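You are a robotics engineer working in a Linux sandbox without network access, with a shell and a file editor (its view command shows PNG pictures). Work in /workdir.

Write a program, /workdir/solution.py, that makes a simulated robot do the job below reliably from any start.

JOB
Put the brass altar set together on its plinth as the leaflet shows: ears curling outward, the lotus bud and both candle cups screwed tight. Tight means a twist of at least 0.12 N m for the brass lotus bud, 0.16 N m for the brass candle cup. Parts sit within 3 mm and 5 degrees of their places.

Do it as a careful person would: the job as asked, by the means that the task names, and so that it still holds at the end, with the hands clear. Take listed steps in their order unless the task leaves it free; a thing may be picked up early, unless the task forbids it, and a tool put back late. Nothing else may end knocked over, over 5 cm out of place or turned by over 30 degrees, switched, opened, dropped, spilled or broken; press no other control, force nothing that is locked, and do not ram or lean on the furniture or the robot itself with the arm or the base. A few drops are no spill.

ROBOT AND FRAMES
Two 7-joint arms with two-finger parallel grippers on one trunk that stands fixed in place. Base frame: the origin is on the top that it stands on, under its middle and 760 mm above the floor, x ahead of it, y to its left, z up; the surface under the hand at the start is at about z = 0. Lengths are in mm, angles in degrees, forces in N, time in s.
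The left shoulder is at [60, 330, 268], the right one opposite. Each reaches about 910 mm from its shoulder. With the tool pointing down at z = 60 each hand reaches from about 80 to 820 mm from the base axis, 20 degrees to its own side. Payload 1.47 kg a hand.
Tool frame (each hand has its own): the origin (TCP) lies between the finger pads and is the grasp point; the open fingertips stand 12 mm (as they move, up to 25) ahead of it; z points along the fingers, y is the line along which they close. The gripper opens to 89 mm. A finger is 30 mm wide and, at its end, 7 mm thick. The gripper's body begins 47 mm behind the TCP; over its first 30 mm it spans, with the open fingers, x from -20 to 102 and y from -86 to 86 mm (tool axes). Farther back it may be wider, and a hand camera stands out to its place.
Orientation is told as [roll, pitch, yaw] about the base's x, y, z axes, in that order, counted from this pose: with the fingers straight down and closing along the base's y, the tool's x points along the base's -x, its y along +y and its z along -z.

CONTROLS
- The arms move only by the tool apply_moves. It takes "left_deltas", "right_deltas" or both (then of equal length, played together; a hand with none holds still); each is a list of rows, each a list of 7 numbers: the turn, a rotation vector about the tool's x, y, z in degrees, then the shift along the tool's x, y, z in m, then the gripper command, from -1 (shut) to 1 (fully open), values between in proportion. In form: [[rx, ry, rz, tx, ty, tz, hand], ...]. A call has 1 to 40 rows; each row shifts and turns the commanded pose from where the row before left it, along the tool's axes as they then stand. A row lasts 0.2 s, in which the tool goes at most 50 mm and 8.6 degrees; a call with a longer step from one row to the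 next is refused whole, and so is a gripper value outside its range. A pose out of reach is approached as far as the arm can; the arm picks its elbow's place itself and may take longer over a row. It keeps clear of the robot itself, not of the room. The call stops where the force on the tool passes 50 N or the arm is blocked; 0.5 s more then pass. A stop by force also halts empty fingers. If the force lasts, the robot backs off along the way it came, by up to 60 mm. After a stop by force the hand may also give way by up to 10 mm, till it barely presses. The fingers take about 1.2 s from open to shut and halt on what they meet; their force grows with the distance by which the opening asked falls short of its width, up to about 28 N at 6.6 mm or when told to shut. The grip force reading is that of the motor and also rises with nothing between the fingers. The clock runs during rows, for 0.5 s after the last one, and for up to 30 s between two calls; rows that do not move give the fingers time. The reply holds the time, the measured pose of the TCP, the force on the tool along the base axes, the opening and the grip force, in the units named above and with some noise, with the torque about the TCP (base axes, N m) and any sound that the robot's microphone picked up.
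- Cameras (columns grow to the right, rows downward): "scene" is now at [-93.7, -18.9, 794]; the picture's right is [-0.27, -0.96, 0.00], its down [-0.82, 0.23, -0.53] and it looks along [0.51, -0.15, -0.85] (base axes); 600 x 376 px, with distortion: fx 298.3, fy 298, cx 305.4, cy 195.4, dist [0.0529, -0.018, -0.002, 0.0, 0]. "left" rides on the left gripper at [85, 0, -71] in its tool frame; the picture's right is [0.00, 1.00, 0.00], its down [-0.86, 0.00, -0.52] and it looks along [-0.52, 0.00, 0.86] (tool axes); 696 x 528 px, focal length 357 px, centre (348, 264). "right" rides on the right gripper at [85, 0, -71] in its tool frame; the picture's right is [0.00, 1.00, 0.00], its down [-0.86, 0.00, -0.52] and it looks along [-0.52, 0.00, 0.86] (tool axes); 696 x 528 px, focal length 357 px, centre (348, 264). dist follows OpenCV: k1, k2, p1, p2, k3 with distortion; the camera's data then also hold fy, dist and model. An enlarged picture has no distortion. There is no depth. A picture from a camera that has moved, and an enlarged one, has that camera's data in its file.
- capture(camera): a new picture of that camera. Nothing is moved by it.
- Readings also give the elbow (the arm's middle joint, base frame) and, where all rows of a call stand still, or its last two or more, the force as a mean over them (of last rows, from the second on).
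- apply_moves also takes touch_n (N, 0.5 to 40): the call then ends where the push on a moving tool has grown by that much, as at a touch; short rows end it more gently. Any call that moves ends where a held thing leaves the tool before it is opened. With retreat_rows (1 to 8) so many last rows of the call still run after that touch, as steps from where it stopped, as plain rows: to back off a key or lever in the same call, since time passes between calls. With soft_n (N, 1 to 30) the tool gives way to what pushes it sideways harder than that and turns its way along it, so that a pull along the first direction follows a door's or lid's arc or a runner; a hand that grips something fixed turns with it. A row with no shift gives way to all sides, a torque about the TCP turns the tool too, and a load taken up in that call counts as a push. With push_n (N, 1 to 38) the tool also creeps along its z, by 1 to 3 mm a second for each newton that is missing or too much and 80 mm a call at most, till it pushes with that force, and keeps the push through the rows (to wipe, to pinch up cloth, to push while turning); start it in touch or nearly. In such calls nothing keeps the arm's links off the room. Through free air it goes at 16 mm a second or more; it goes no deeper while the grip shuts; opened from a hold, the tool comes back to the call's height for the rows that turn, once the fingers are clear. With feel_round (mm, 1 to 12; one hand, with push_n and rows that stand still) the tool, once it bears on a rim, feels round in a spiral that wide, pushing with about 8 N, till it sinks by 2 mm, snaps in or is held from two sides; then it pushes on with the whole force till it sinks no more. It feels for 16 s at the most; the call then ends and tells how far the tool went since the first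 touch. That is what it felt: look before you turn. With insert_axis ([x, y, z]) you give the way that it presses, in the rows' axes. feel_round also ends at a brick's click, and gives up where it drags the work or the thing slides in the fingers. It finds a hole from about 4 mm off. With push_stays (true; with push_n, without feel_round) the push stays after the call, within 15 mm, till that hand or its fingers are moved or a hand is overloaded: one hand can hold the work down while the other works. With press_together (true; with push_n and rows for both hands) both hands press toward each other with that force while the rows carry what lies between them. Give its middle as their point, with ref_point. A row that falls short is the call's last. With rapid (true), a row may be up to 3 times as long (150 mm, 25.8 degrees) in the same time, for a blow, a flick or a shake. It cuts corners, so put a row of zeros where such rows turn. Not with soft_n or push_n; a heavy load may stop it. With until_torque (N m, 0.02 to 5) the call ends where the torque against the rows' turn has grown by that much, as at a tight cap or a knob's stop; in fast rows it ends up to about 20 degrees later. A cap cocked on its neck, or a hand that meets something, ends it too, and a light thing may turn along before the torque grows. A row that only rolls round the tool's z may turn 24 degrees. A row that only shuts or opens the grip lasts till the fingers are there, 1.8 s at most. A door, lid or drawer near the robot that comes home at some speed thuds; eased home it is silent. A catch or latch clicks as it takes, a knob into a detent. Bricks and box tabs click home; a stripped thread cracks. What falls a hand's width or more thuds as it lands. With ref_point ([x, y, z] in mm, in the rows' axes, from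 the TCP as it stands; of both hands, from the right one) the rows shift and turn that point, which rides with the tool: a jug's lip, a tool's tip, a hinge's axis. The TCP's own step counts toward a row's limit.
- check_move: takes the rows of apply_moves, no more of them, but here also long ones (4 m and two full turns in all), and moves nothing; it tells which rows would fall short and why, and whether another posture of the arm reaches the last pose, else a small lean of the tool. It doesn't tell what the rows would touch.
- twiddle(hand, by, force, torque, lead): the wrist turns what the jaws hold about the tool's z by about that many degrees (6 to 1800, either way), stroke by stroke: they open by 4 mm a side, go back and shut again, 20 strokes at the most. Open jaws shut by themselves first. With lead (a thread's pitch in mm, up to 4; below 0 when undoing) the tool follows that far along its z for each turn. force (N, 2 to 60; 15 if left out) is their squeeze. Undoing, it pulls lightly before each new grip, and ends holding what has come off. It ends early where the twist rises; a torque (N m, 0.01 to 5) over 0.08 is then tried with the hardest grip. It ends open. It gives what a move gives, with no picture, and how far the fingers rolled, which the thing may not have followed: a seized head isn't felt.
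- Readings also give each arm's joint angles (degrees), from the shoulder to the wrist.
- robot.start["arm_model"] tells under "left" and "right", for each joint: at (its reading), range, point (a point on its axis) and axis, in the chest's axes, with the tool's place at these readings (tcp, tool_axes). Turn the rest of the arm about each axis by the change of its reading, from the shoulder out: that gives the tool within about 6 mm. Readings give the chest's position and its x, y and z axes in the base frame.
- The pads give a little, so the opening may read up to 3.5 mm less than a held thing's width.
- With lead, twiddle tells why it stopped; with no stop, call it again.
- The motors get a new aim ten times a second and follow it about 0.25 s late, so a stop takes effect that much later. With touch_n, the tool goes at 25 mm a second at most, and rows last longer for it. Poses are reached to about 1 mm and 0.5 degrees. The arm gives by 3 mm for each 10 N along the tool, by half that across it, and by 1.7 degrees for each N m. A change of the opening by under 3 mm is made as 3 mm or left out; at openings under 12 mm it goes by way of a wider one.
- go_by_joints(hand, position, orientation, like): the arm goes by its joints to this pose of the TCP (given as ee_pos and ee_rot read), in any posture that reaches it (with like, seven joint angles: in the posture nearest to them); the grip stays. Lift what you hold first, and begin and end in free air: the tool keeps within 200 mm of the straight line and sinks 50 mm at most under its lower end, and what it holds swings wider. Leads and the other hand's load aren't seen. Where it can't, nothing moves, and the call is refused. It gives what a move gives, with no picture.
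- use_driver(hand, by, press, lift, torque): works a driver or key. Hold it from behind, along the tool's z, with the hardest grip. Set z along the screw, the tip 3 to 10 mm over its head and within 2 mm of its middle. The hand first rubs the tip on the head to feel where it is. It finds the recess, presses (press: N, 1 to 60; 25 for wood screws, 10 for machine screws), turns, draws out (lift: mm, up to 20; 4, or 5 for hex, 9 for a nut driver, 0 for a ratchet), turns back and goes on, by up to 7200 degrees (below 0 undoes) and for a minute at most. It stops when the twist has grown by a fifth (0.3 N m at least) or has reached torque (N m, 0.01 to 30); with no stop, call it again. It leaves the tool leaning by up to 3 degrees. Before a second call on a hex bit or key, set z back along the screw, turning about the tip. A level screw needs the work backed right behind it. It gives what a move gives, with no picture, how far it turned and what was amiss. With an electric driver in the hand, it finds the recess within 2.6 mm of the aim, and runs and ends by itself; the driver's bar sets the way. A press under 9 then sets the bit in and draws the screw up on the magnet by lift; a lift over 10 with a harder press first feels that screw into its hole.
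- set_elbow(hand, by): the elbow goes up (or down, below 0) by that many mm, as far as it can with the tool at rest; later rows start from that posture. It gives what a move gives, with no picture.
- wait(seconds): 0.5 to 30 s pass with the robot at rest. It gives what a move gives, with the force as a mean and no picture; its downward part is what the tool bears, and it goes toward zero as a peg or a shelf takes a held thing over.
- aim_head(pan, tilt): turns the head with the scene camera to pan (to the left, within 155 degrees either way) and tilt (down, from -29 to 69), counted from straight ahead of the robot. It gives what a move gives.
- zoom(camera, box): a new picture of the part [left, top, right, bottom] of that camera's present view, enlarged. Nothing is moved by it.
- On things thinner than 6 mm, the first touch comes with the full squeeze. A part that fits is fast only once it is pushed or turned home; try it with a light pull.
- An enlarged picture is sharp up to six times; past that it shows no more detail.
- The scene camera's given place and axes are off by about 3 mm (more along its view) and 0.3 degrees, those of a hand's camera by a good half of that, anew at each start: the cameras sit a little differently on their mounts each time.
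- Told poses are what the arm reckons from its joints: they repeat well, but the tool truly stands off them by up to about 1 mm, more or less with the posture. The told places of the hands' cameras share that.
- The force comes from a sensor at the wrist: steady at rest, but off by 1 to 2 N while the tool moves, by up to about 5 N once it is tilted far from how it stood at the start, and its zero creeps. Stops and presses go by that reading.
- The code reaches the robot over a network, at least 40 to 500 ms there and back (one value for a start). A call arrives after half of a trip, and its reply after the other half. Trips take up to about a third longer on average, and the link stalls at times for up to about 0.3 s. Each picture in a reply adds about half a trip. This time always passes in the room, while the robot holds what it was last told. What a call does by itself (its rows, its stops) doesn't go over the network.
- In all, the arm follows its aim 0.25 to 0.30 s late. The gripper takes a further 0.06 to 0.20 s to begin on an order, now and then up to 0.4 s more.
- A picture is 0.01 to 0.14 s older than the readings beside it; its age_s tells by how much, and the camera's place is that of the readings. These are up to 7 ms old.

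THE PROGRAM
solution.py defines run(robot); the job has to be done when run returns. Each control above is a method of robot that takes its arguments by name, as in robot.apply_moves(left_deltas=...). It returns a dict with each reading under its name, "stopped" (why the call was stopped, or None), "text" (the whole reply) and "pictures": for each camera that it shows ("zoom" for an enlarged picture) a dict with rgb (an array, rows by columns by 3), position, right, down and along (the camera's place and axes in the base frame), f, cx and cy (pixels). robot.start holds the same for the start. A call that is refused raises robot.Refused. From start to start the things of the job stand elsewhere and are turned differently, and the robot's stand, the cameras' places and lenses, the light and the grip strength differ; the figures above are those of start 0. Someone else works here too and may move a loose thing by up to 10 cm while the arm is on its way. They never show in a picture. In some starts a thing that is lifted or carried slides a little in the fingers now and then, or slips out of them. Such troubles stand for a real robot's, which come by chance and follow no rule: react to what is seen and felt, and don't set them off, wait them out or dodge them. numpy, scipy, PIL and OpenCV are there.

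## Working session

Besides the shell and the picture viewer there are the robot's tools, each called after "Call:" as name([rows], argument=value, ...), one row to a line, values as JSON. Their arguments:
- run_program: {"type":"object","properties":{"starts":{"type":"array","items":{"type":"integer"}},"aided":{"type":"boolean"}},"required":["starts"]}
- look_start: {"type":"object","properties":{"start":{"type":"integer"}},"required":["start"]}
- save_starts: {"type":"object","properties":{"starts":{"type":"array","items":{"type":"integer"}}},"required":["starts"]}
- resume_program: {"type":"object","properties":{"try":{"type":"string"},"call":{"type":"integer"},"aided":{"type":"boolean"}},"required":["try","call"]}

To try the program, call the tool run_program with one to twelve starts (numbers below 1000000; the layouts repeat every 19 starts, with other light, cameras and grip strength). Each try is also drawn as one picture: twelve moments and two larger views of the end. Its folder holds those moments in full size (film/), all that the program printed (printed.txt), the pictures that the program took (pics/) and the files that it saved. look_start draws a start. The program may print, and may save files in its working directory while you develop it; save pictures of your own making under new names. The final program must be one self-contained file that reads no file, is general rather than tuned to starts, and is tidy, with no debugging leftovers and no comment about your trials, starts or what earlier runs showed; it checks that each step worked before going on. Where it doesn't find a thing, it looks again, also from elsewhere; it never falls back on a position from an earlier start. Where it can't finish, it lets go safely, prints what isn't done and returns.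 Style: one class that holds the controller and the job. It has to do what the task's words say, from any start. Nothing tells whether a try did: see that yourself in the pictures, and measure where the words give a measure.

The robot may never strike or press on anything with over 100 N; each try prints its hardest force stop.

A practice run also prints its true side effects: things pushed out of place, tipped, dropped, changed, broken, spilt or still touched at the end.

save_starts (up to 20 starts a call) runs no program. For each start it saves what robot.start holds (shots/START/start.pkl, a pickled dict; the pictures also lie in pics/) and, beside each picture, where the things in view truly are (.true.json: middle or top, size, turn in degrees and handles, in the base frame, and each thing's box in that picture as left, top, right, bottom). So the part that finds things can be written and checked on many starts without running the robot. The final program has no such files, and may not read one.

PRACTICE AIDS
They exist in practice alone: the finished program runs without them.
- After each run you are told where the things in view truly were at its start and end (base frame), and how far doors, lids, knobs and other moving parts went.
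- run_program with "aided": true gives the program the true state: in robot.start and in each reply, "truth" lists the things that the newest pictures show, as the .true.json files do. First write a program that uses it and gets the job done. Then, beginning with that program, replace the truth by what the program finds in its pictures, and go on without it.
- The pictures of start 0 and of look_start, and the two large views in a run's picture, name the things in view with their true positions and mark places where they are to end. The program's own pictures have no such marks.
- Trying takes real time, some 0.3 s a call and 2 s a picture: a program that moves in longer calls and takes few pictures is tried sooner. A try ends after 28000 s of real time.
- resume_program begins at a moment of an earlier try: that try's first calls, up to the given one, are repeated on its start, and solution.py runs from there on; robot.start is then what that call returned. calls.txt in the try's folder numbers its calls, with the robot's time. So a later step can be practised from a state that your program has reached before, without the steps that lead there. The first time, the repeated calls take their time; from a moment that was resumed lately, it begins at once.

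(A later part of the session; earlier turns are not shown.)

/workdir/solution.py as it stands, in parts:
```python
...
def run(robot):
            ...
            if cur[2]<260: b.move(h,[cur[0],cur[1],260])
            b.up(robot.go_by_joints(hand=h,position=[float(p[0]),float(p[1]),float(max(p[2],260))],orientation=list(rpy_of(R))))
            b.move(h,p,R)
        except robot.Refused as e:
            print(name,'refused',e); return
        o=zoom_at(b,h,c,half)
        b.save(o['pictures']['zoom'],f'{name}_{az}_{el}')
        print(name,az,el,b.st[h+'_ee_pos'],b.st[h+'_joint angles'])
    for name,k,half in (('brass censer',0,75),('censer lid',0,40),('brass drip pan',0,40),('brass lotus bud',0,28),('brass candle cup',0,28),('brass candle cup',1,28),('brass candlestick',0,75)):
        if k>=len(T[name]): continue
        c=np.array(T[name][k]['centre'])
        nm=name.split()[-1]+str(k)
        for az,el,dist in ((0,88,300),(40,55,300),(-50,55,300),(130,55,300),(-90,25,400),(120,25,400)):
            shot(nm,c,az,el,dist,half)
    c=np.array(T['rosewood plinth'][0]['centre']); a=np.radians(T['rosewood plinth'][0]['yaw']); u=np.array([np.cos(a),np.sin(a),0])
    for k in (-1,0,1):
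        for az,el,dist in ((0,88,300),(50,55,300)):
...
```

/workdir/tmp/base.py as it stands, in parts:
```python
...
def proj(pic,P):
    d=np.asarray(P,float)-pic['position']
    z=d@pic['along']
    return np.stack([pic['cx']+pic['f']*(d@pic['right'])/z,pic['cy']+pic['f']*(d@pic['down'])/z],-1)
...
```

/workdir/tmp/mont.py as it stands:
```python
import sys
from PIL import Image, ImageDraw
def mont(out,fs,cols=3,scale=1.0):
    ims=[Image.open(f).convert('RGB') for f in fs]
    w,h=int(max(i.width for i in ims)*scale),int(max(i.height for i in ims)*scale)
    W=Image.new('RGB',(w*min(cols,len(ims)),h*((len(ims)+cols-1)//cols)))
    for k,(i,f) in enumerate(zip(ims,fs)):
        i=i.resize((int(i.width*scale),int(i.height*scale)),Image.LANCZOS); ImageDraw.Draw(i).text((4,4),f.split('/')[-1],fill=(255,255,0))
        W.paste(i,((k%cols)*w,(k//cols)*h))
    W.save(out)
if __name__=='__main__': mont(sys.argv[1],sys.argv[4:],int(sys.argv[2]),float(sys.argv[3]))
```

View /workdir/tmp/a.png

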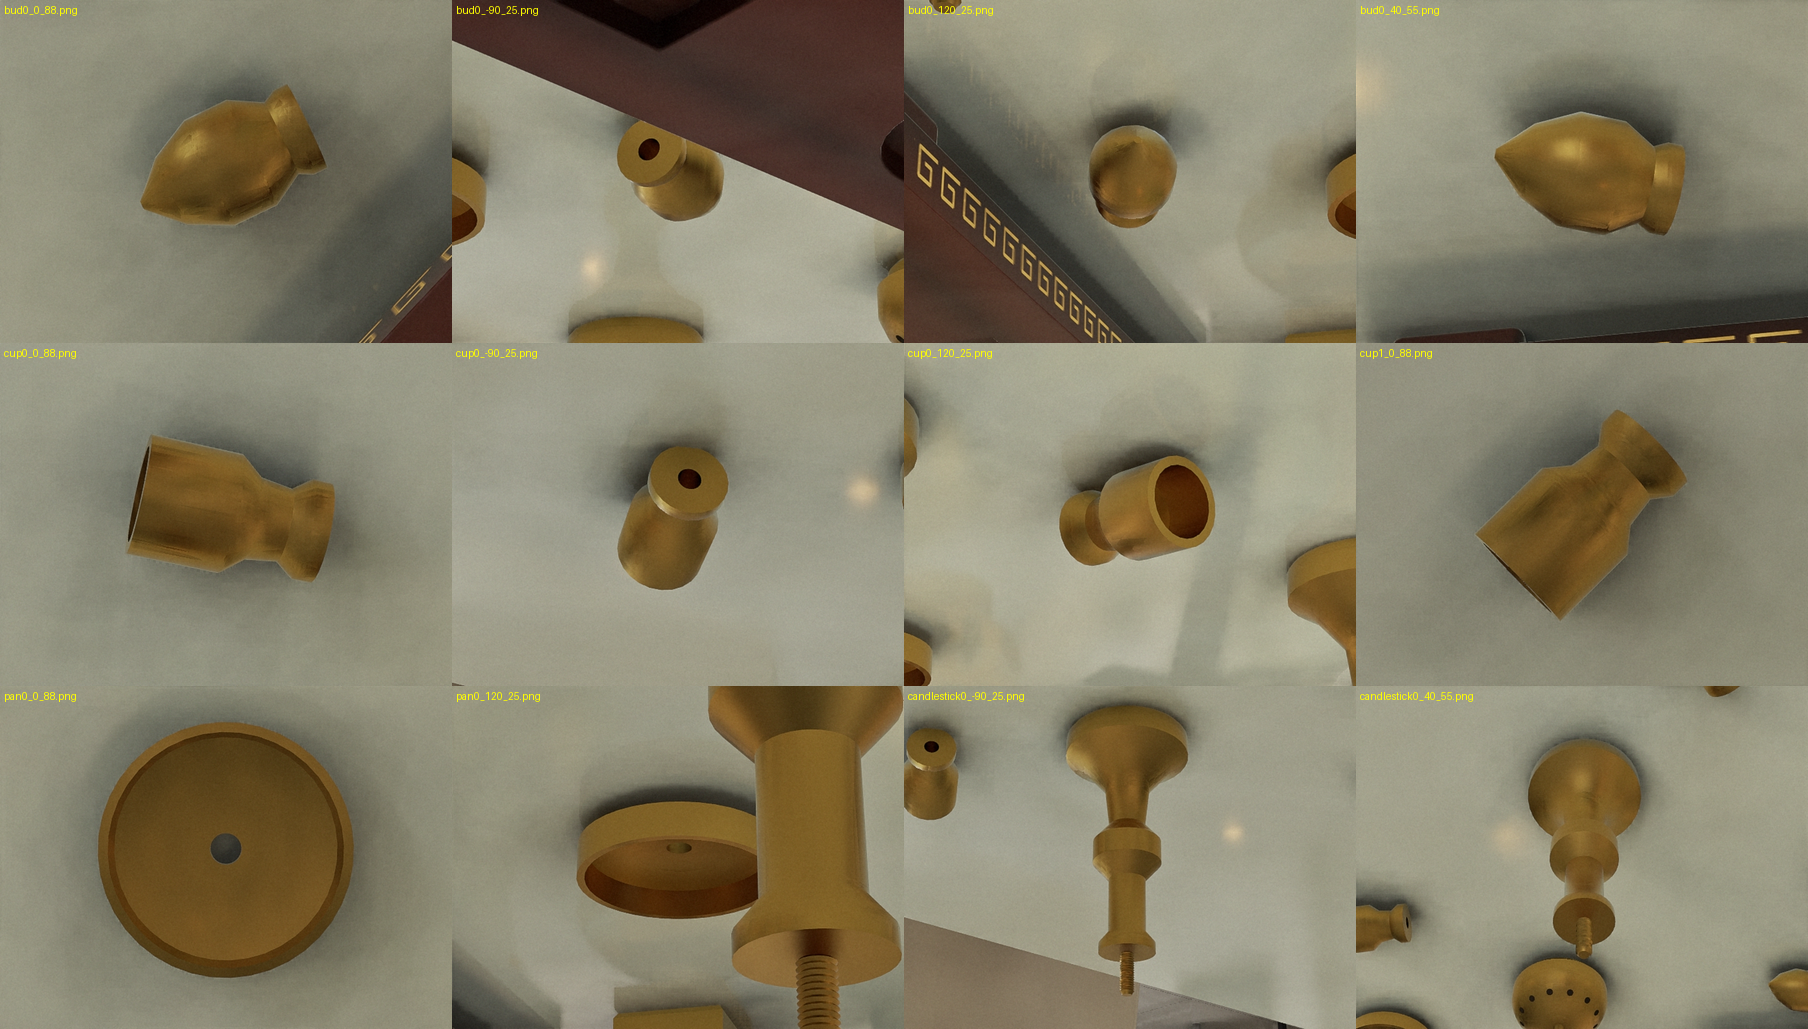

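View /workdir/tmp/b.png

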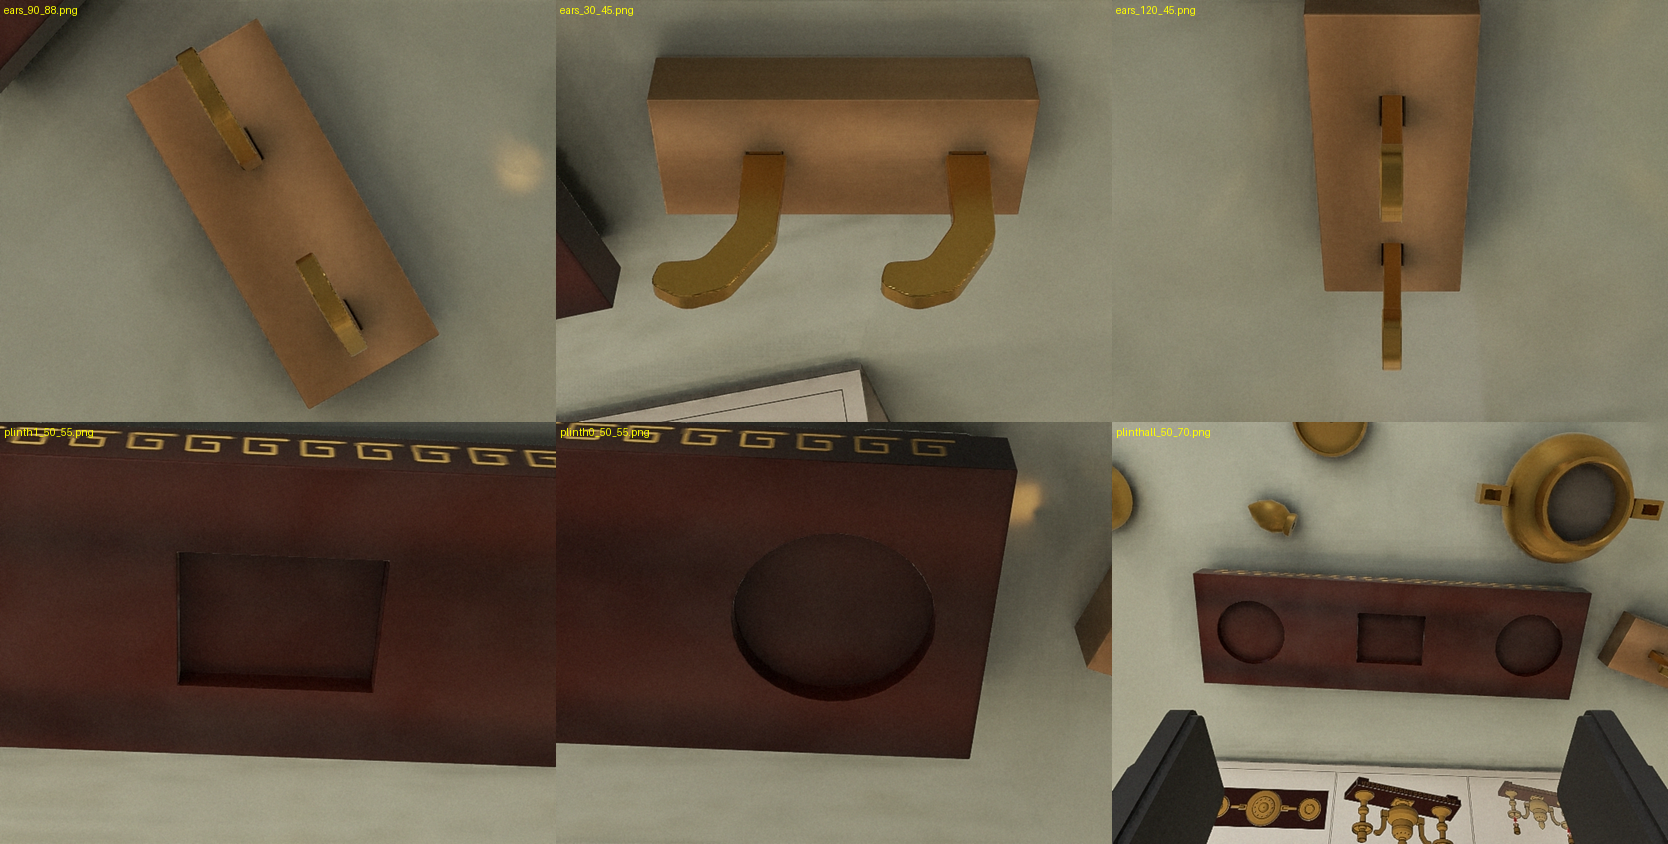

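```bash
mkdir -p /workdir/dev && cd /workdir/dev && cat > vis0.py <<'E'
import numpy as np, cv2, pickle
from types import SimpleNamespace as NS
from scipy.spatial.transform import Rotation as Rot
from scipy.optimize import least_squares
from scipy import ndimage as ndi
def unit(v):
    v=np.asarray(v,float); return v/np.maximum(np.linalg.norm(v,axis=-1,keepdims=True),1e-12)
def lathe(profile,n=64):
    p=np.array(profile,float); a=np.arange(n)*2*np.pi/n
    V=np.stack([np.outer(p[:,0],np.cos(a)),np.outer(p[:,0],np.sin(a)),np.repeat(p[:,1:],n,1)],-1).reshape(-1,3)
    return V,[[i*n+j,i*n+(j+1)%n,(i+1)*n+(j+1)%n,(i+1)*n+j] for i in range(len(p)-1) for j in range(n)]
def prism(outline,lo,hi,axis=2):
    o=np.array(outline,float); n=len(o)
    V=np.vstack([np.c_[o,np.full(n,lo)],np.c_[o,np.full(n,hi)]])
    F=[[j,(j+1)%n,n+(j+1)%n,n+j] for j in range(n)]+[list(range(n))[::-1],list(range(n,2*n))]
    if axis==1: V=V[:,[0,2,1]]*[1,-1,1]
    return V,F
def box(x0,x1,y0,y1,z0,z1): return prism([(x0,y0),(x1,y0),(x1,y1),(x0,y1)],z0,z1)
def solid(*ms):
    V=[];F=[];k=0
    for v,f in ms:
        V.append(v);F+=[[i+k for i in q] for q in f];k+=len(v)
    V=np.vstack(V)
    N=unit([np.cross(V[q],np.roll(V[q],-1,0)).sum(0) for q in F])
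    E={}
    for i,q in enumerate(F):
        for a,b in zip(q,q[1:]+q[:1]): E.setdefault((min(a,b),max(a,b)),[]).append(i)
    E=np.array([[*k,*v] for k,v in E.items() if len(v)==2])
    return NS(V=V,F=F,N=N,C=np.array([V[q].mean(0) for q in F]),E=E)
def proj(pic,P):
    d=P-pic['position']; z=d@pic['along']
    return np.stack([pic['cx']+pic['f']*(d@pic['right'])/z,pic['cy']+pic['f']*(d@pic['down'])/z],-1)
def mask_of(pic,s,R,t,ss=2):
    h,w=pic['rgb'].shape[:2]; m=np.zeros((h*ss,w*ss),np.uint8)
    u=np.round(((proj(pic,s.V@R.T+t))*ss+(ss-1)/2)*16).astype(np.int32)
    eye=(pic['position']-t)@R
    fr=((eye-s.C)*s.N).sum(1)>0
    for q,f in zip(s.F,fr):
        if f: cv2.fillPoly(m,[u[q]],1,shift=4)
    return m
def outline(pic,s,R,t,step=5):
    eye=(pic['position']-t)@R
    fr=((eye-s.C)*s.N).sum(1)>0
    E=s.E[fr[s.E[:,2]]!=fr[s.E[:,3]]]
    u=proj(pic,s.V@R.T+t)
    L=np.linalg.norm(u[E[:,0]]-u[E[:,1]],axis=1)
    cum=np.r_[0,np.cumsum(L)]; at=np.arange(step/2,cum[-1],step)
    i=np.searchsorted(cum,at)-1; w=(at-cum[i])/L[i]
    a,b=E[i,0],E[i,1]
    p=proj(pic,(s.V[a]*(1-w[:,None])+s.V[b]*w[:,None])@R.T+t)
    d=unit(u[b]-u[a]); n=np.c_[d[:,1],-d[:,0]]
    m=mask_of(pic,s,R,t)
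    g=lambda q: ndi.map_coordinates(m,[q[:,1]*2+.5,q[:,0]*2+.5],order=0,cval=1)
    o1,o2=g(p+2*n),g(p-2*n)
    n[o1>0]*=-1
    k=o1!=o2
    return a[k],b[k],w[k],p[k],n[k]
def brass(rgb):
    f=rgb.astype(np.float32)+6
    return np.log(f[...,1]/f[...,2])
def search(pic,p,n,L,gate=True):
    if 'sm' not in pic: pic['sm']=cv2.GaussianBlur(pic['rgb'].astype(np.float32),(0,0),0.8)
    s=np.arange(-L-5,L+5.1,1.0)
    Q=(p[:,None]+s[None,:,None]*n[:,None]); T=np.c_[-n[:,1],n[:,0]][:,None]
    c=sum(cv2.remap(pic['sm'],(Q+k*T)[...,0].astype(np.float32),(Q+k*T)[...,1].astype(np.float32),cv2.INTER_LINEAR,borderMode=cv2.BORDER_REPLICATE) for k in (-1.5,0,1.5))/3
    g=np.linalg.norm(c[:,2:]-c[:,:-2],axis=-1)[:,3:-3]
    if gate:
        b=brass(c); st=b[:,:-8]-b[:,8:]
        sc=g*np.clip(st-0.1,0,0.5)*2
    else: sc=g
    j=np.argmax(sc[:,1:-1],1)+1; r=np.arange(len(p))
    y0,y1,y2=g[r,j-1],g[r,j],g[r,j+1]
    off=np.clip((y0-y2)/np.minimum(2*(y0-2*y1+y2),-1e-3),-1,1)
    return s[4:-4][j]+off, sc[r,j]
def load(name):
    pic=pickle.load(open(name+'.pkl','rb')); pic['rgb']=cv2.imread(name+'.png')[...,::-1].copy(); return pic
def adj(pic,c):
    A=np.array([pic['right'],pic['down'],pic['along']]).T
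    U,_,Vt=np.linalg.svd(A); A=U@Vt
    B=A@Rot.from_rotvec(c[3:6],degrees=True).as_matrix()
    return {**pic,'position':pic['position']+A@c[:3],'right':B[:,0],'down':B[:,1],'along':B[:,2]}
def Rz(a): return Rot.from_euler('z',a,degrees=True).as_matrix()
E
cat > fitdim.py <<'E'
from vis0 import *
import glob,sys
D='/workdir/runs/004_start0/'
prof={
 'lid':[(0,0),(25.5,0),(25.5,6),(29,6),(29,20),(25,27),(15,33),(3,35),(3,44),(2,45),(0,45)],
 'pan':[(0,0),(29.5,0),(29.5,15),(0,15)],
 'candlestick':[(0,0),(28,0),(28,9),(12,21),(8,45),(15,54),(15,64),(8,72),(8,96),(12,101),(12,105),(3,105),(3,122),(2,123),(0,123)],
 'cup':[(0,0),(11,0),(11,4),(7.5,8),(8.5,15),(13,20),(13,40),(0,40)],
 'bud':[(0,0),(10,0),(10,3),(7.5,6),(11,11),(12.5,19),(9,29),(4,35),(0.3,39),(0,39)],
 'censer':[(0,8),(19,8),(17,17),(34,27),(44,41),(46,52),(41,65),(29,75),(29,93),(0,93)],
}
extra=dict(fx=28,fy=22,fz=8,sx=64.5,sy=7,s0=42,s1=60)
def build(k,p,e):
    ms=[lathe(p,48)]
    if k=='censer':
        ms+=[box(-e['fx'],e['fx'],-e['fy'],e['fy'],0,e['fz']),box(40,e['sx'],-e['sy'],e['sy'],e['s0'],e['s1']),box(-e['sx'],-40,-e['sy'],e['sy'],e['s0'],e['s1'])]
    return ms
objs={'lid0':('lid',[511,-354,0,0,0]),'pan0':('pan',[323,-274,0,0,0]),'candlestick0':('candlestick',[395,-435,0,0,0]),'censer0':('censer',[223,-115,0,137,0]),
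 'cup0':('cup',[302,-445,13,-102,83]),'cup1':('cup',[535,-472,13,-45,83]),'bud0':('bud',[411,-250,12.5,-64,90])}
def pose(k,x):
    R=Rz(x[3])@Rot.from_euler('y',x[4],degrees=True).as_matrix()
    return R,np.array(x[:3])-(R@[0,0,20] if k in('cup','bud') else 0)
pics={f[:-4]:load(f[:-4]) for o in objs for f in sorted(glob.glob(D+o+'*.png'))}
own=lambda f:f.split('/')[-1].split('_')[0]
P={k:np.array(v,float) for k,v in prof.items()}
X={o:np.array(v[1],float) for o,v in objs.items()}
cam=np.zeros(6); off={f:np.zeros(3) for f in pics}
def pack(): return np.concatenate([cam,*X.values(),*[p.ravel() for p in P.values()],list(extra.values()),*off.values()])
def unpack(v):
    global cam
    cam=v[:6];i=6
    for o in X: X[o]=v[i:i+5];i+=5
    for k in P: n=P[k].size;P[k]=v[i:i+n].reshape(-1,2);i+=n
    for k in extra: extra[k]=v[i];i+=1
    for f in off: off[f]=v[i:i+3];i+=3
v0=pack()
def sig(free):
    s=[np.r_[[2]*3,[.2]*3]]
    for o in X: s.append([5,5,1,10,3] if objs[o][0] in('cup','bud') else [5,5,.2,2 if 'censer' in o else 1e-3,1e-3])
    for k in P:
        a=np.full(P[k].shape,2. if free else 1e-3); a[np.array(prof[k])==0]=1e-3; a[-2:,1]=.2 if free else 1e-3; s.append(a.ravel())
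    s.append([3 if free else 1e-3]*len(extra)); s+= [[.4]*3]*len(off)
    return np.concatenate(s)
def cm(f):
    c=adj(pics[f],cam); c['position']=c['position']+off[f]; return c
for it,L in enumerate([30,20,14,14,10,8,6,5,4,4]):
    obs=[]
    S={k:solid(*build(k,P[k],extra)) for k in P}
    for f in pics:
        o=own(f);k=objs[o][0];R,t=pose(k,X[o]);c=cm(f)
        a,b,w,p,n=outline(c,S[k],R,t)
        d,sc=search(pics[f],p,n,L);m=sc>6
        obs.append((f,o,k,a[m],b[m],w[m,None],(p+d[:,None]*n)[m],n[m],np.linalg.norm(t-c['position'])/c['f']))
    sg=sig(it>=3)
    def res(v):
        unpack(v);Vs={}
        for k in P:
            aa=np.arange(48)*2*np.pi/48;p=P[k]
            V=np.stack([np.outer(p[:,0],np.cos(aa)),np.outer(p[:,0],np.sin(aa)),np.repeat(p[:,1:],48,1)],-1).reshape(-1,3)
            Vs[k]=np.vstack([V]+[m[0] for m in build(k,p[:2],extra)[1:]]) if k=='censer' else V
        r=[]
        for f,o,k,a,b,w,q,n,s in obs:
            R,t=pose(k,X[o]);V=Vs[k]
            r.append(((proj(cm(f),(V[a]*(1-w)+V[b]*w)@R.T+t)-q)*n).sum(1)*s)
        return np.concatenate(r)
    v=pack()
    r=res(v);J=np.stack([(res(v+1e-3*e)-r)/1e-3 for e in np.eye(len(v))],1)
    dv=np.zeros(len(v));sc=max(.15,L/20)
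    for _ in range(8):
        W=1/(1+((r+J@dv)/sc)**2)/.3**2
        dv=np.linalg.solve(J.T@(J*W[:,None])+np.diag(1/sg**2),-J.T@(W*r)-(v-v0)/sg**2)
    r=res(v+dv);print(it,len(r),np.median(abs(r)).round(3),cam.round(2))
np.set_printoptions(suppress=True,linewidth=200)
for o in X: print(o,X[o].round(2))
for k in P: print(k,P[k].round(1).tolist())
print({k:round(float(v),2) for k,v in extra.items()}); print('off rms',np.std(list(off.values()),0))
pickle.dump(dict(cam=cam,X=X,P=P,off=off,extra=extra),open('dim.pkl','wb'))
S={k:solid(*build(k,P[k],extra)) for k in P}
for f in pics:
    o=own(f);k=objs[o][0];R,t=pose(k,X[o]);a,b,w,p,n=outline(cm(f),S[k],R,t,4)
    im=pics[f]['rgb'][...,::-1].copy()
    for q in p: cv2.circle(im,tuple(np.round(q*16).astype(int)),12,(255,0,255),-1,cv2.LINE_AA,4)
    cv2.imwrite('/workdir/tmp/o_'+f.split('/')[-1]+'.png',im)
E
time python3 fitdim.py
```

```text
0 6971 0.306 [ 1.28  0.89 -6.5  -0.16 -0.11  0.11]
1 6903 0.269 [ 1.28  2.   -4.7   0.05 -0.12  0.13]
2 6807 0.25 [ 0.86  2.64 -3.8   0.17 -0.05  0.05]
3 6808 0.097 [ 1.08  2.44 -2.49  0.27 -0.07  0.02]
4 6865 0.071 [ 1.15  1.57 -1.28  0.12 -0.08  0.03]
5 6889 0.057 [ 1.05  1.34 -0.55  0.08 -0.06 -0.02]
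6 6924 0.051 [ 0.83  1.8  -0.69  0.14 -0.03 -0.07]
7 6804 0.048 [ 0.71  2.38 -0.85  0.2  -0.   -0.1 ]
8 6760 0.046 [ 0.66  2.58 -0.68  0.23  0.01 -0.11]
9 6735 0.044 [ 0.58  2.63 -0.7   0.23  0.02 -0.13]
lid0 [ 510.89 -354.72    0.16   -0.     -0.  ]
pan0 [ 322.79 -274.2     0.21   -0.      0.  ]
candlestick0 [ 393.6  -434.81   -0.33   -0.      0.  ]
censer0 [ 222.59 -115.28    0.15  136.49   -0.  ]
cup0 [ 301.81 -445.24   13.09 -102.23   82.89]
cup1 [ 534.43 -472.63   13.52  -45.24   83.09]
bud0 [ 410.74 -251.2    13.09  -63.97   90.11]
lid [[0.0, 0.0], [25.3, 0.0], [25.5, 6.0], [29.1, 7.4], [29.0, 17.0], [27.8, 21.2], [19.2, 28.9], [3.1, 35.0], [2.6, 43.3], [0.8, 45.0], [0.0, 45.0]]
pan [[0.0, 0.0], [26.6, 0.0], [29.2, 14.9], [0.0, 15.0]]
candlestick [[0.0, 0.0], [24.3, -0.0], [28.1, 11.3], [10.3, 26.6], [7.9, 47.5], [14.9, 55.6], [15.0, 65.1], [7.9, 73.6], [7.9, 97.7], [11.7, 102.0], [12.0, 106.5], [2.6, 105.0], [3.0, 123.3], [2.0, 123.0], [0.0, 123.0]]
cup [[0.0, 0.0], [11.0, -0.0], [11.0, 3.9], [8.1, 8.2], [9.1, 15.1], [13.0, 20.0], [13.0, 40.2], [0.0, 40.0]]
bud [[0.0, 0.0], [10.0, -0.0], [9.9, 2.9], [8.5, 6.0], [12.3, 12.8], [12.5, 23.0], [8.9, 30.3], [7.2, 32.9], [1.0, 39.2], [-0.0, 39.1]]
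censer [[0.0, 8.0], [19.0, 8.0], [17.0, 17.0], [31.2, 29.9], [42.4, 40.5], [46.1, 50.6], [43.6, 62.9], [29.1, 76.2], [29.3, 92.6], [0.0, 93.0]]
{'fx': 28.15, 'fy': 22.17, 'fz': 10.09, 'sx': 64.98, 'sy': 6.76, 's0': 45.29, 's1': 64.77}
off rms [0.41961736 0.51380094 0.38489376]
real	0m14.359s
user	0m16.298s
sys	0m0.428s
```

```bash
cd /workdir; python3 tmp/mont.py tmp/a.png 3 0.9 tmp/o_censer0_120_25.png tmp/o_lid0_-90_25.png tmp/o_pan0_-90_25.png tmp/o_candlestick0_-90_25.png tmp/o_bud0_0_88.png tmp/o_cup0_0_88.png
```

```text
(no output)
```

View /workdir/tmp/a.png

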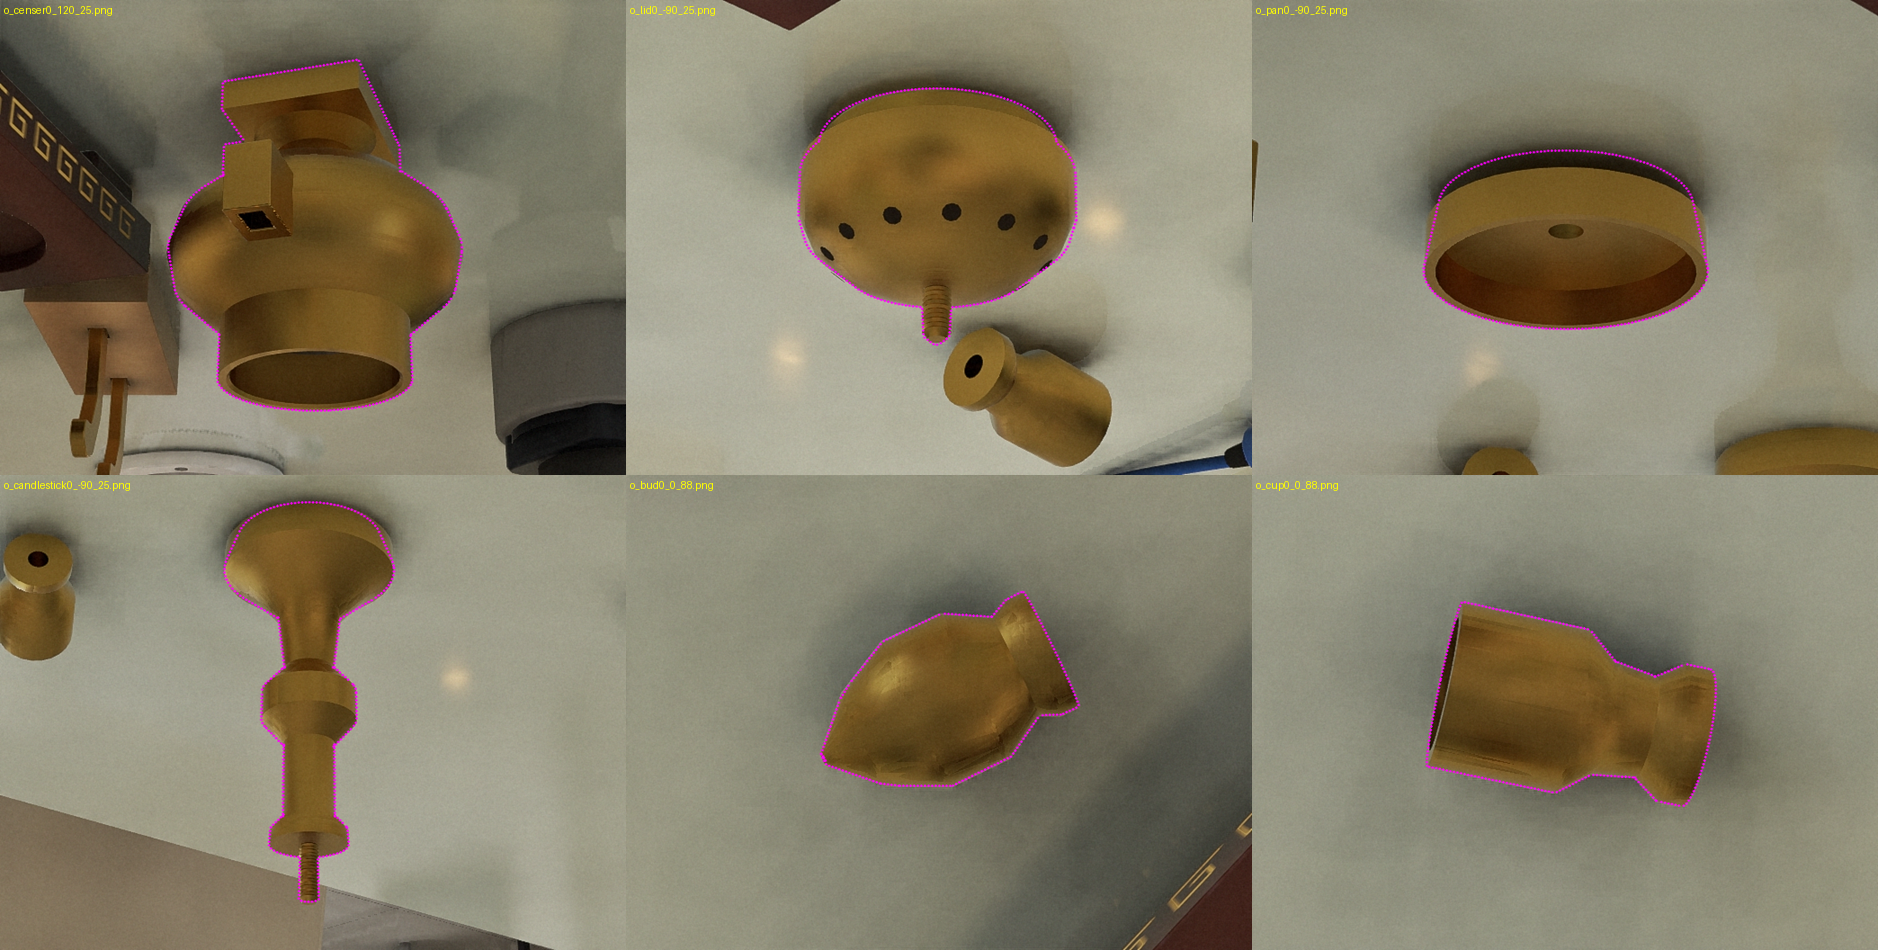

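```bash
cd /workdir/dev; python3 - <<'E'
import re
s=open('fitdim.py').read()
a=s.index("prof={"); b=s.index("extra=dict")
s=s[:a]+"""prof={
 'lid':[(0,0),(25.4,0),(25.4,7),(29,7),(29,17),(27.8,21),(19,29),(10,33),(3,34),(3,43.5),(1.8,45),(0,45)],
 'pan':[(0,0),(14,0),(29.4,3.5),(29.4,15),(0,15)],
 'candlestick':[(0,0),(20,0),(28,1),(28,11),(18,18),(10.3,27),(8,47),(15,55),(15,65),(8,73),(8,98),(12,102),(12,106),(3,106),(3,122),(2,123),(0,123)],
 'cup':[(0,0),(11,0),(11,4),(8,8),(9,15),(13,20),(13,40),(0,40)],
 'bud':[(0,0),(10,0),(10,3),(8.5,6),(12.5,13),(12.5,23),(8,32),(0.8,39),(0,39)],
 'censer':[(0,10),(19,10),(17,17),(31,30),(42.4,40.5),(46,51),(43.6,63),(29.2,76),(29.2,93),(0,93)],
}
"""+s[b:]
s=s.replace("extra=dict(fx=28,fy=22,fz=8,sx=64.5,sy=7,s0=42,s1=60)","extra=dict(fx=28,fy=22,fz=10,sx=64.7,sy=6.7,s0=45,s1=65)").replace("cam=np.zeros(6);","cam=np.array([.5,2.5,-.7,.2,0,-.1]);").replace("[30,20,14,14,10,8,6,5,4,4]","[24,16,12,12,10,8,6,5,4,4]")
open('fitdim.py','w').write(s)
E
python3 fitdim.py | tail -16
cat > rect.py <<'E'
from vis0 import *
def rect(pic,o,ex,ey,xr,yr,s=8,grid=5,gain=1.0):
    xs=np.arange(xr[0],xr[1],1/s); ys=np.arange(yr[1],yr[0],-1/s)
    P=np.asarray(o)+xs[None,:,None]*np.asarray(ex)+ys[:,None,None]*np.asarray(ey)
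    u=proj(pic,P).astype(np.float32)
    im=cv2.remap(pic['rgb'][...,::-1].copy(),u[...,0],u[...,1],cv2.INTER_CUBIC)
    im=np.clip(im*gain,0,255).astype(np.uint8)
    for x in np.arange(np.ceil(xr[0]/grid)*grid,xr[1],grid):
        for y in np.arange(np.ceil(yr[0]/grid)*grid,yr[1],grid):
            cv2.circle(im,(int(round((x-xr[0])*s)),int(round((yr[1]-y)*s))),1,(255,255,0),-1)
        if x%(2*grid)==0: cv2.putText(im,str(int(x)),(int((x-xr[0])*s)-8,12),0,.4,(255,255,255))
    for y in np.arange(np.ceil(yr[0]/grid)*grid,yr[1],grid):
        if y%(2*grid)==0: cv2.putText(im,str(int(y)),(2,int((yr[1]-y)*s)+4),0,.4,(255,255,255))
    return im
if __name__=='__main__':
    d=pickle.load(open('dim.pkl','rb')); D='/workdir/runs/004_start0/'
    def L(n):
        c=adj(load(D+n),d['cam']); c['position']=c['position']+d['off'].get(D+n,0); return c
    X=d['X']['censer0']; R=Rz(X[3])
    ims=[rect(L('censer0_'+v),[X[0],X[1],65],R[:,0]*sg,R[:,1]*sg,(40,70),(-10,10),16,2,1.3) for sg in (1,-1) for v in ('0_88','40_55','130_55')]
    A=np.vstack([np.hstack(ims[:3]),np.hstack(ims[3:])])
    R=Rz(120)
    e=[rect(L('ears_30_45'),[217,79,0],R[:,0],[0,0,1],(-65,65),(0,90),7,5,1.2)]
    e.append(rect(L('ears_90_88'),[217,79,22],R[:,0],R[:,1],(-65,65),(-45,45),7,5,1.2))
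    B=np.hstack(e)
    W=np.zeros((A.shape[0]+B.shape[0],B.shape[1],3),np.uint8); W[:A.shape[0],:A.shape[1]]=A; W[A.shape[0]:]=B
    cv2.imwrite('/workdir/tmp/a.png',W)
E
python3 rect.py
```

```text
9 6894 0.039 [ 0.58  2.57 -0.53  0.23  0.02 -0.13]
lid0 [ 510.9  -354.72    0.24    0.      0.  ]
pan0 [ 322.73 -274.29    0.16    0.     -0.  ]
candlestick0 [ 393.6  -435.08   -0.08   -0.      0.  ]
censer0 [ 222.58 -115.28    0.12  136.5    -0.  ]
cup0 [ 301.79 -445.25   13.01 -102.24   82.88]
cup1 [ 534.41 -472.65   13.42  -45.24   83.1 ]
bud0 [ 410.73 -251.22   12.98  -63.97   90.15]
lid [[0.0, 0.0], [25.5, 0.0], [25.4, 7.0], [29.1, 6.9], [29.2, 15.3], [27.4, 21.3], [19.7, 28.5], [10.0, 32.8], [3.1, 34.0], [2.7, 43.1], [0.4, 45.0], [-0.0, 45.0]]
pan [[0.0, 0.0], [14.0, 0.0], [29.1, 5.1], [29.1, 15.1], [0.0, 15.0]]
candlestick [[0.0, 0.0], [20.0, 0.0], [22.0, -3.0], [28.1, 10.6], [17.8, 19.1], [10.0, 27.9], [7.9, 46.6], [14.9, 54.5], [15.0, 64.4], [7.9, 73.0], [8.0, 96.8], [11.7, 101.3], [12.0, 105.7], [2.7, 106.0], [2.9, 122.7], [1.4, 123.0], [0.0, 123.0]]
cup [[0.0, 0.0], [11.0, -0.0], [11.0, 3.9], [8.1, 8.2], [9.1, 15.1], [13.0, 20.0], [13.0, 40.2], [0.0, 40.0]]
bud [[0.0, 0.0], [10.0, -0.0], [9.9, 2.9], [8.5, 6.1], [12.4, 12.8], [12.4, 23.1], [7.9, 32.2], [1.0, 39.2], [-0.0, 39.1]]
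censer [[0.0, 10.0], [19.0, 10.0], [17.0, 17.0], [31.1, 29.9], [42.3, 40.3], [46.0, 50.6], [43.5, 62.9], [29.1, 76.2], [29.3, 92.6], [0.0, 93.0]]
{'fx': 28.12, 'fy': 22.15, 'fz': 10.12, 'sx': 64.95, 'sy': 6.76, 's0': 45.32, 's1': 64.79}
off rms [0.44080772 0.48746525 0.36346199]
```

View /workdir/tmp/a.png

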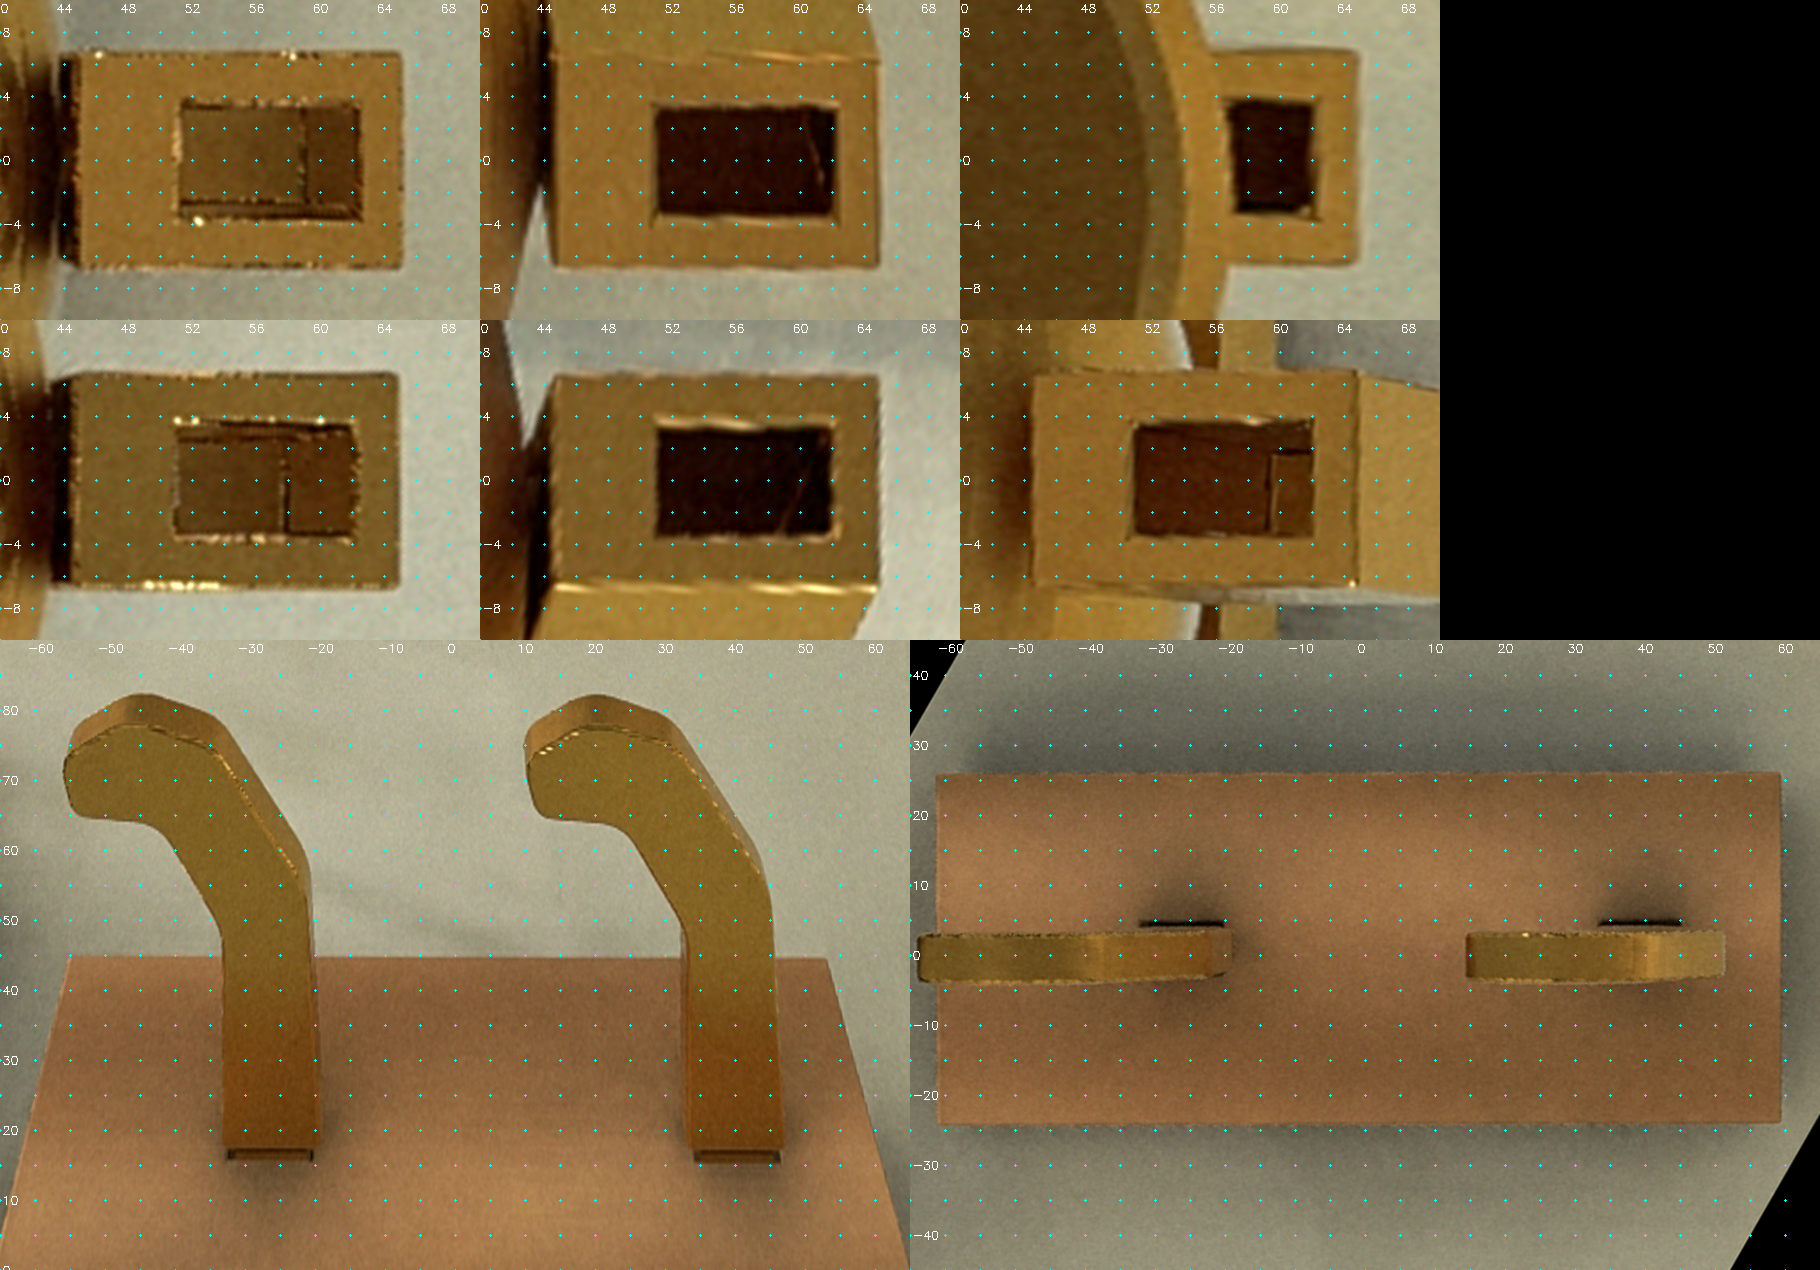

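```bash
cd /workdir/dev; cat > r2.py <<'E'
from rect import *
d=pickle.load(open('dim.pkl','rb')); D='/workdir/runs/004_start0/'
def L(n):
    c=adj(load(D+n),d['cam']); c['position']=c['position']+d['off'].get(D+n,0); return c
R=Rz(-43.3);o=[399.6,-109.3,32]
a=np.hstack([rect(L(f'plinth{k}_0_88'),o,R[:,0],R[:,1],(-50+120*(k-1),50+120*(k-1)),(-55,55),6,5,2.2) for k in range(3)])
R=Rz(120)
e=rect(L('ears_30_45'),np.array([217,79,0])+R[:,1]*4+R[:,0]*39.3,R[:,0],[0,0,1],(-36,14),(15,85),9,2,1.2)
X=d['X']['candlestick0']
f=rect(L('candlestick0_-90_25'),[X[0],X[1],0],[1,0,0],[0,0,1],(-35,35),(-20,50),9,5,1.2)
X=d['X']['pan0']
g=rect(L('pan0_0_88'),[X[0],X[1],5],[1,0,0],[0,1,0],(-35,35),(-35,35),9,5,1.2)
b=np.hstack([e,f,g])
W=np.zeros((a.shape[0]+b.shape[0],1800,3),np.uint8); W[:a.shape[0],:a.shape[1]]=a[:,:1800]; W[a.shape[0]:,:b.shape[1]]=b
cv2.imwrite('/workdir/tmp/a.png',W)
E
python3 r2.py
```

```text
(no output)
```

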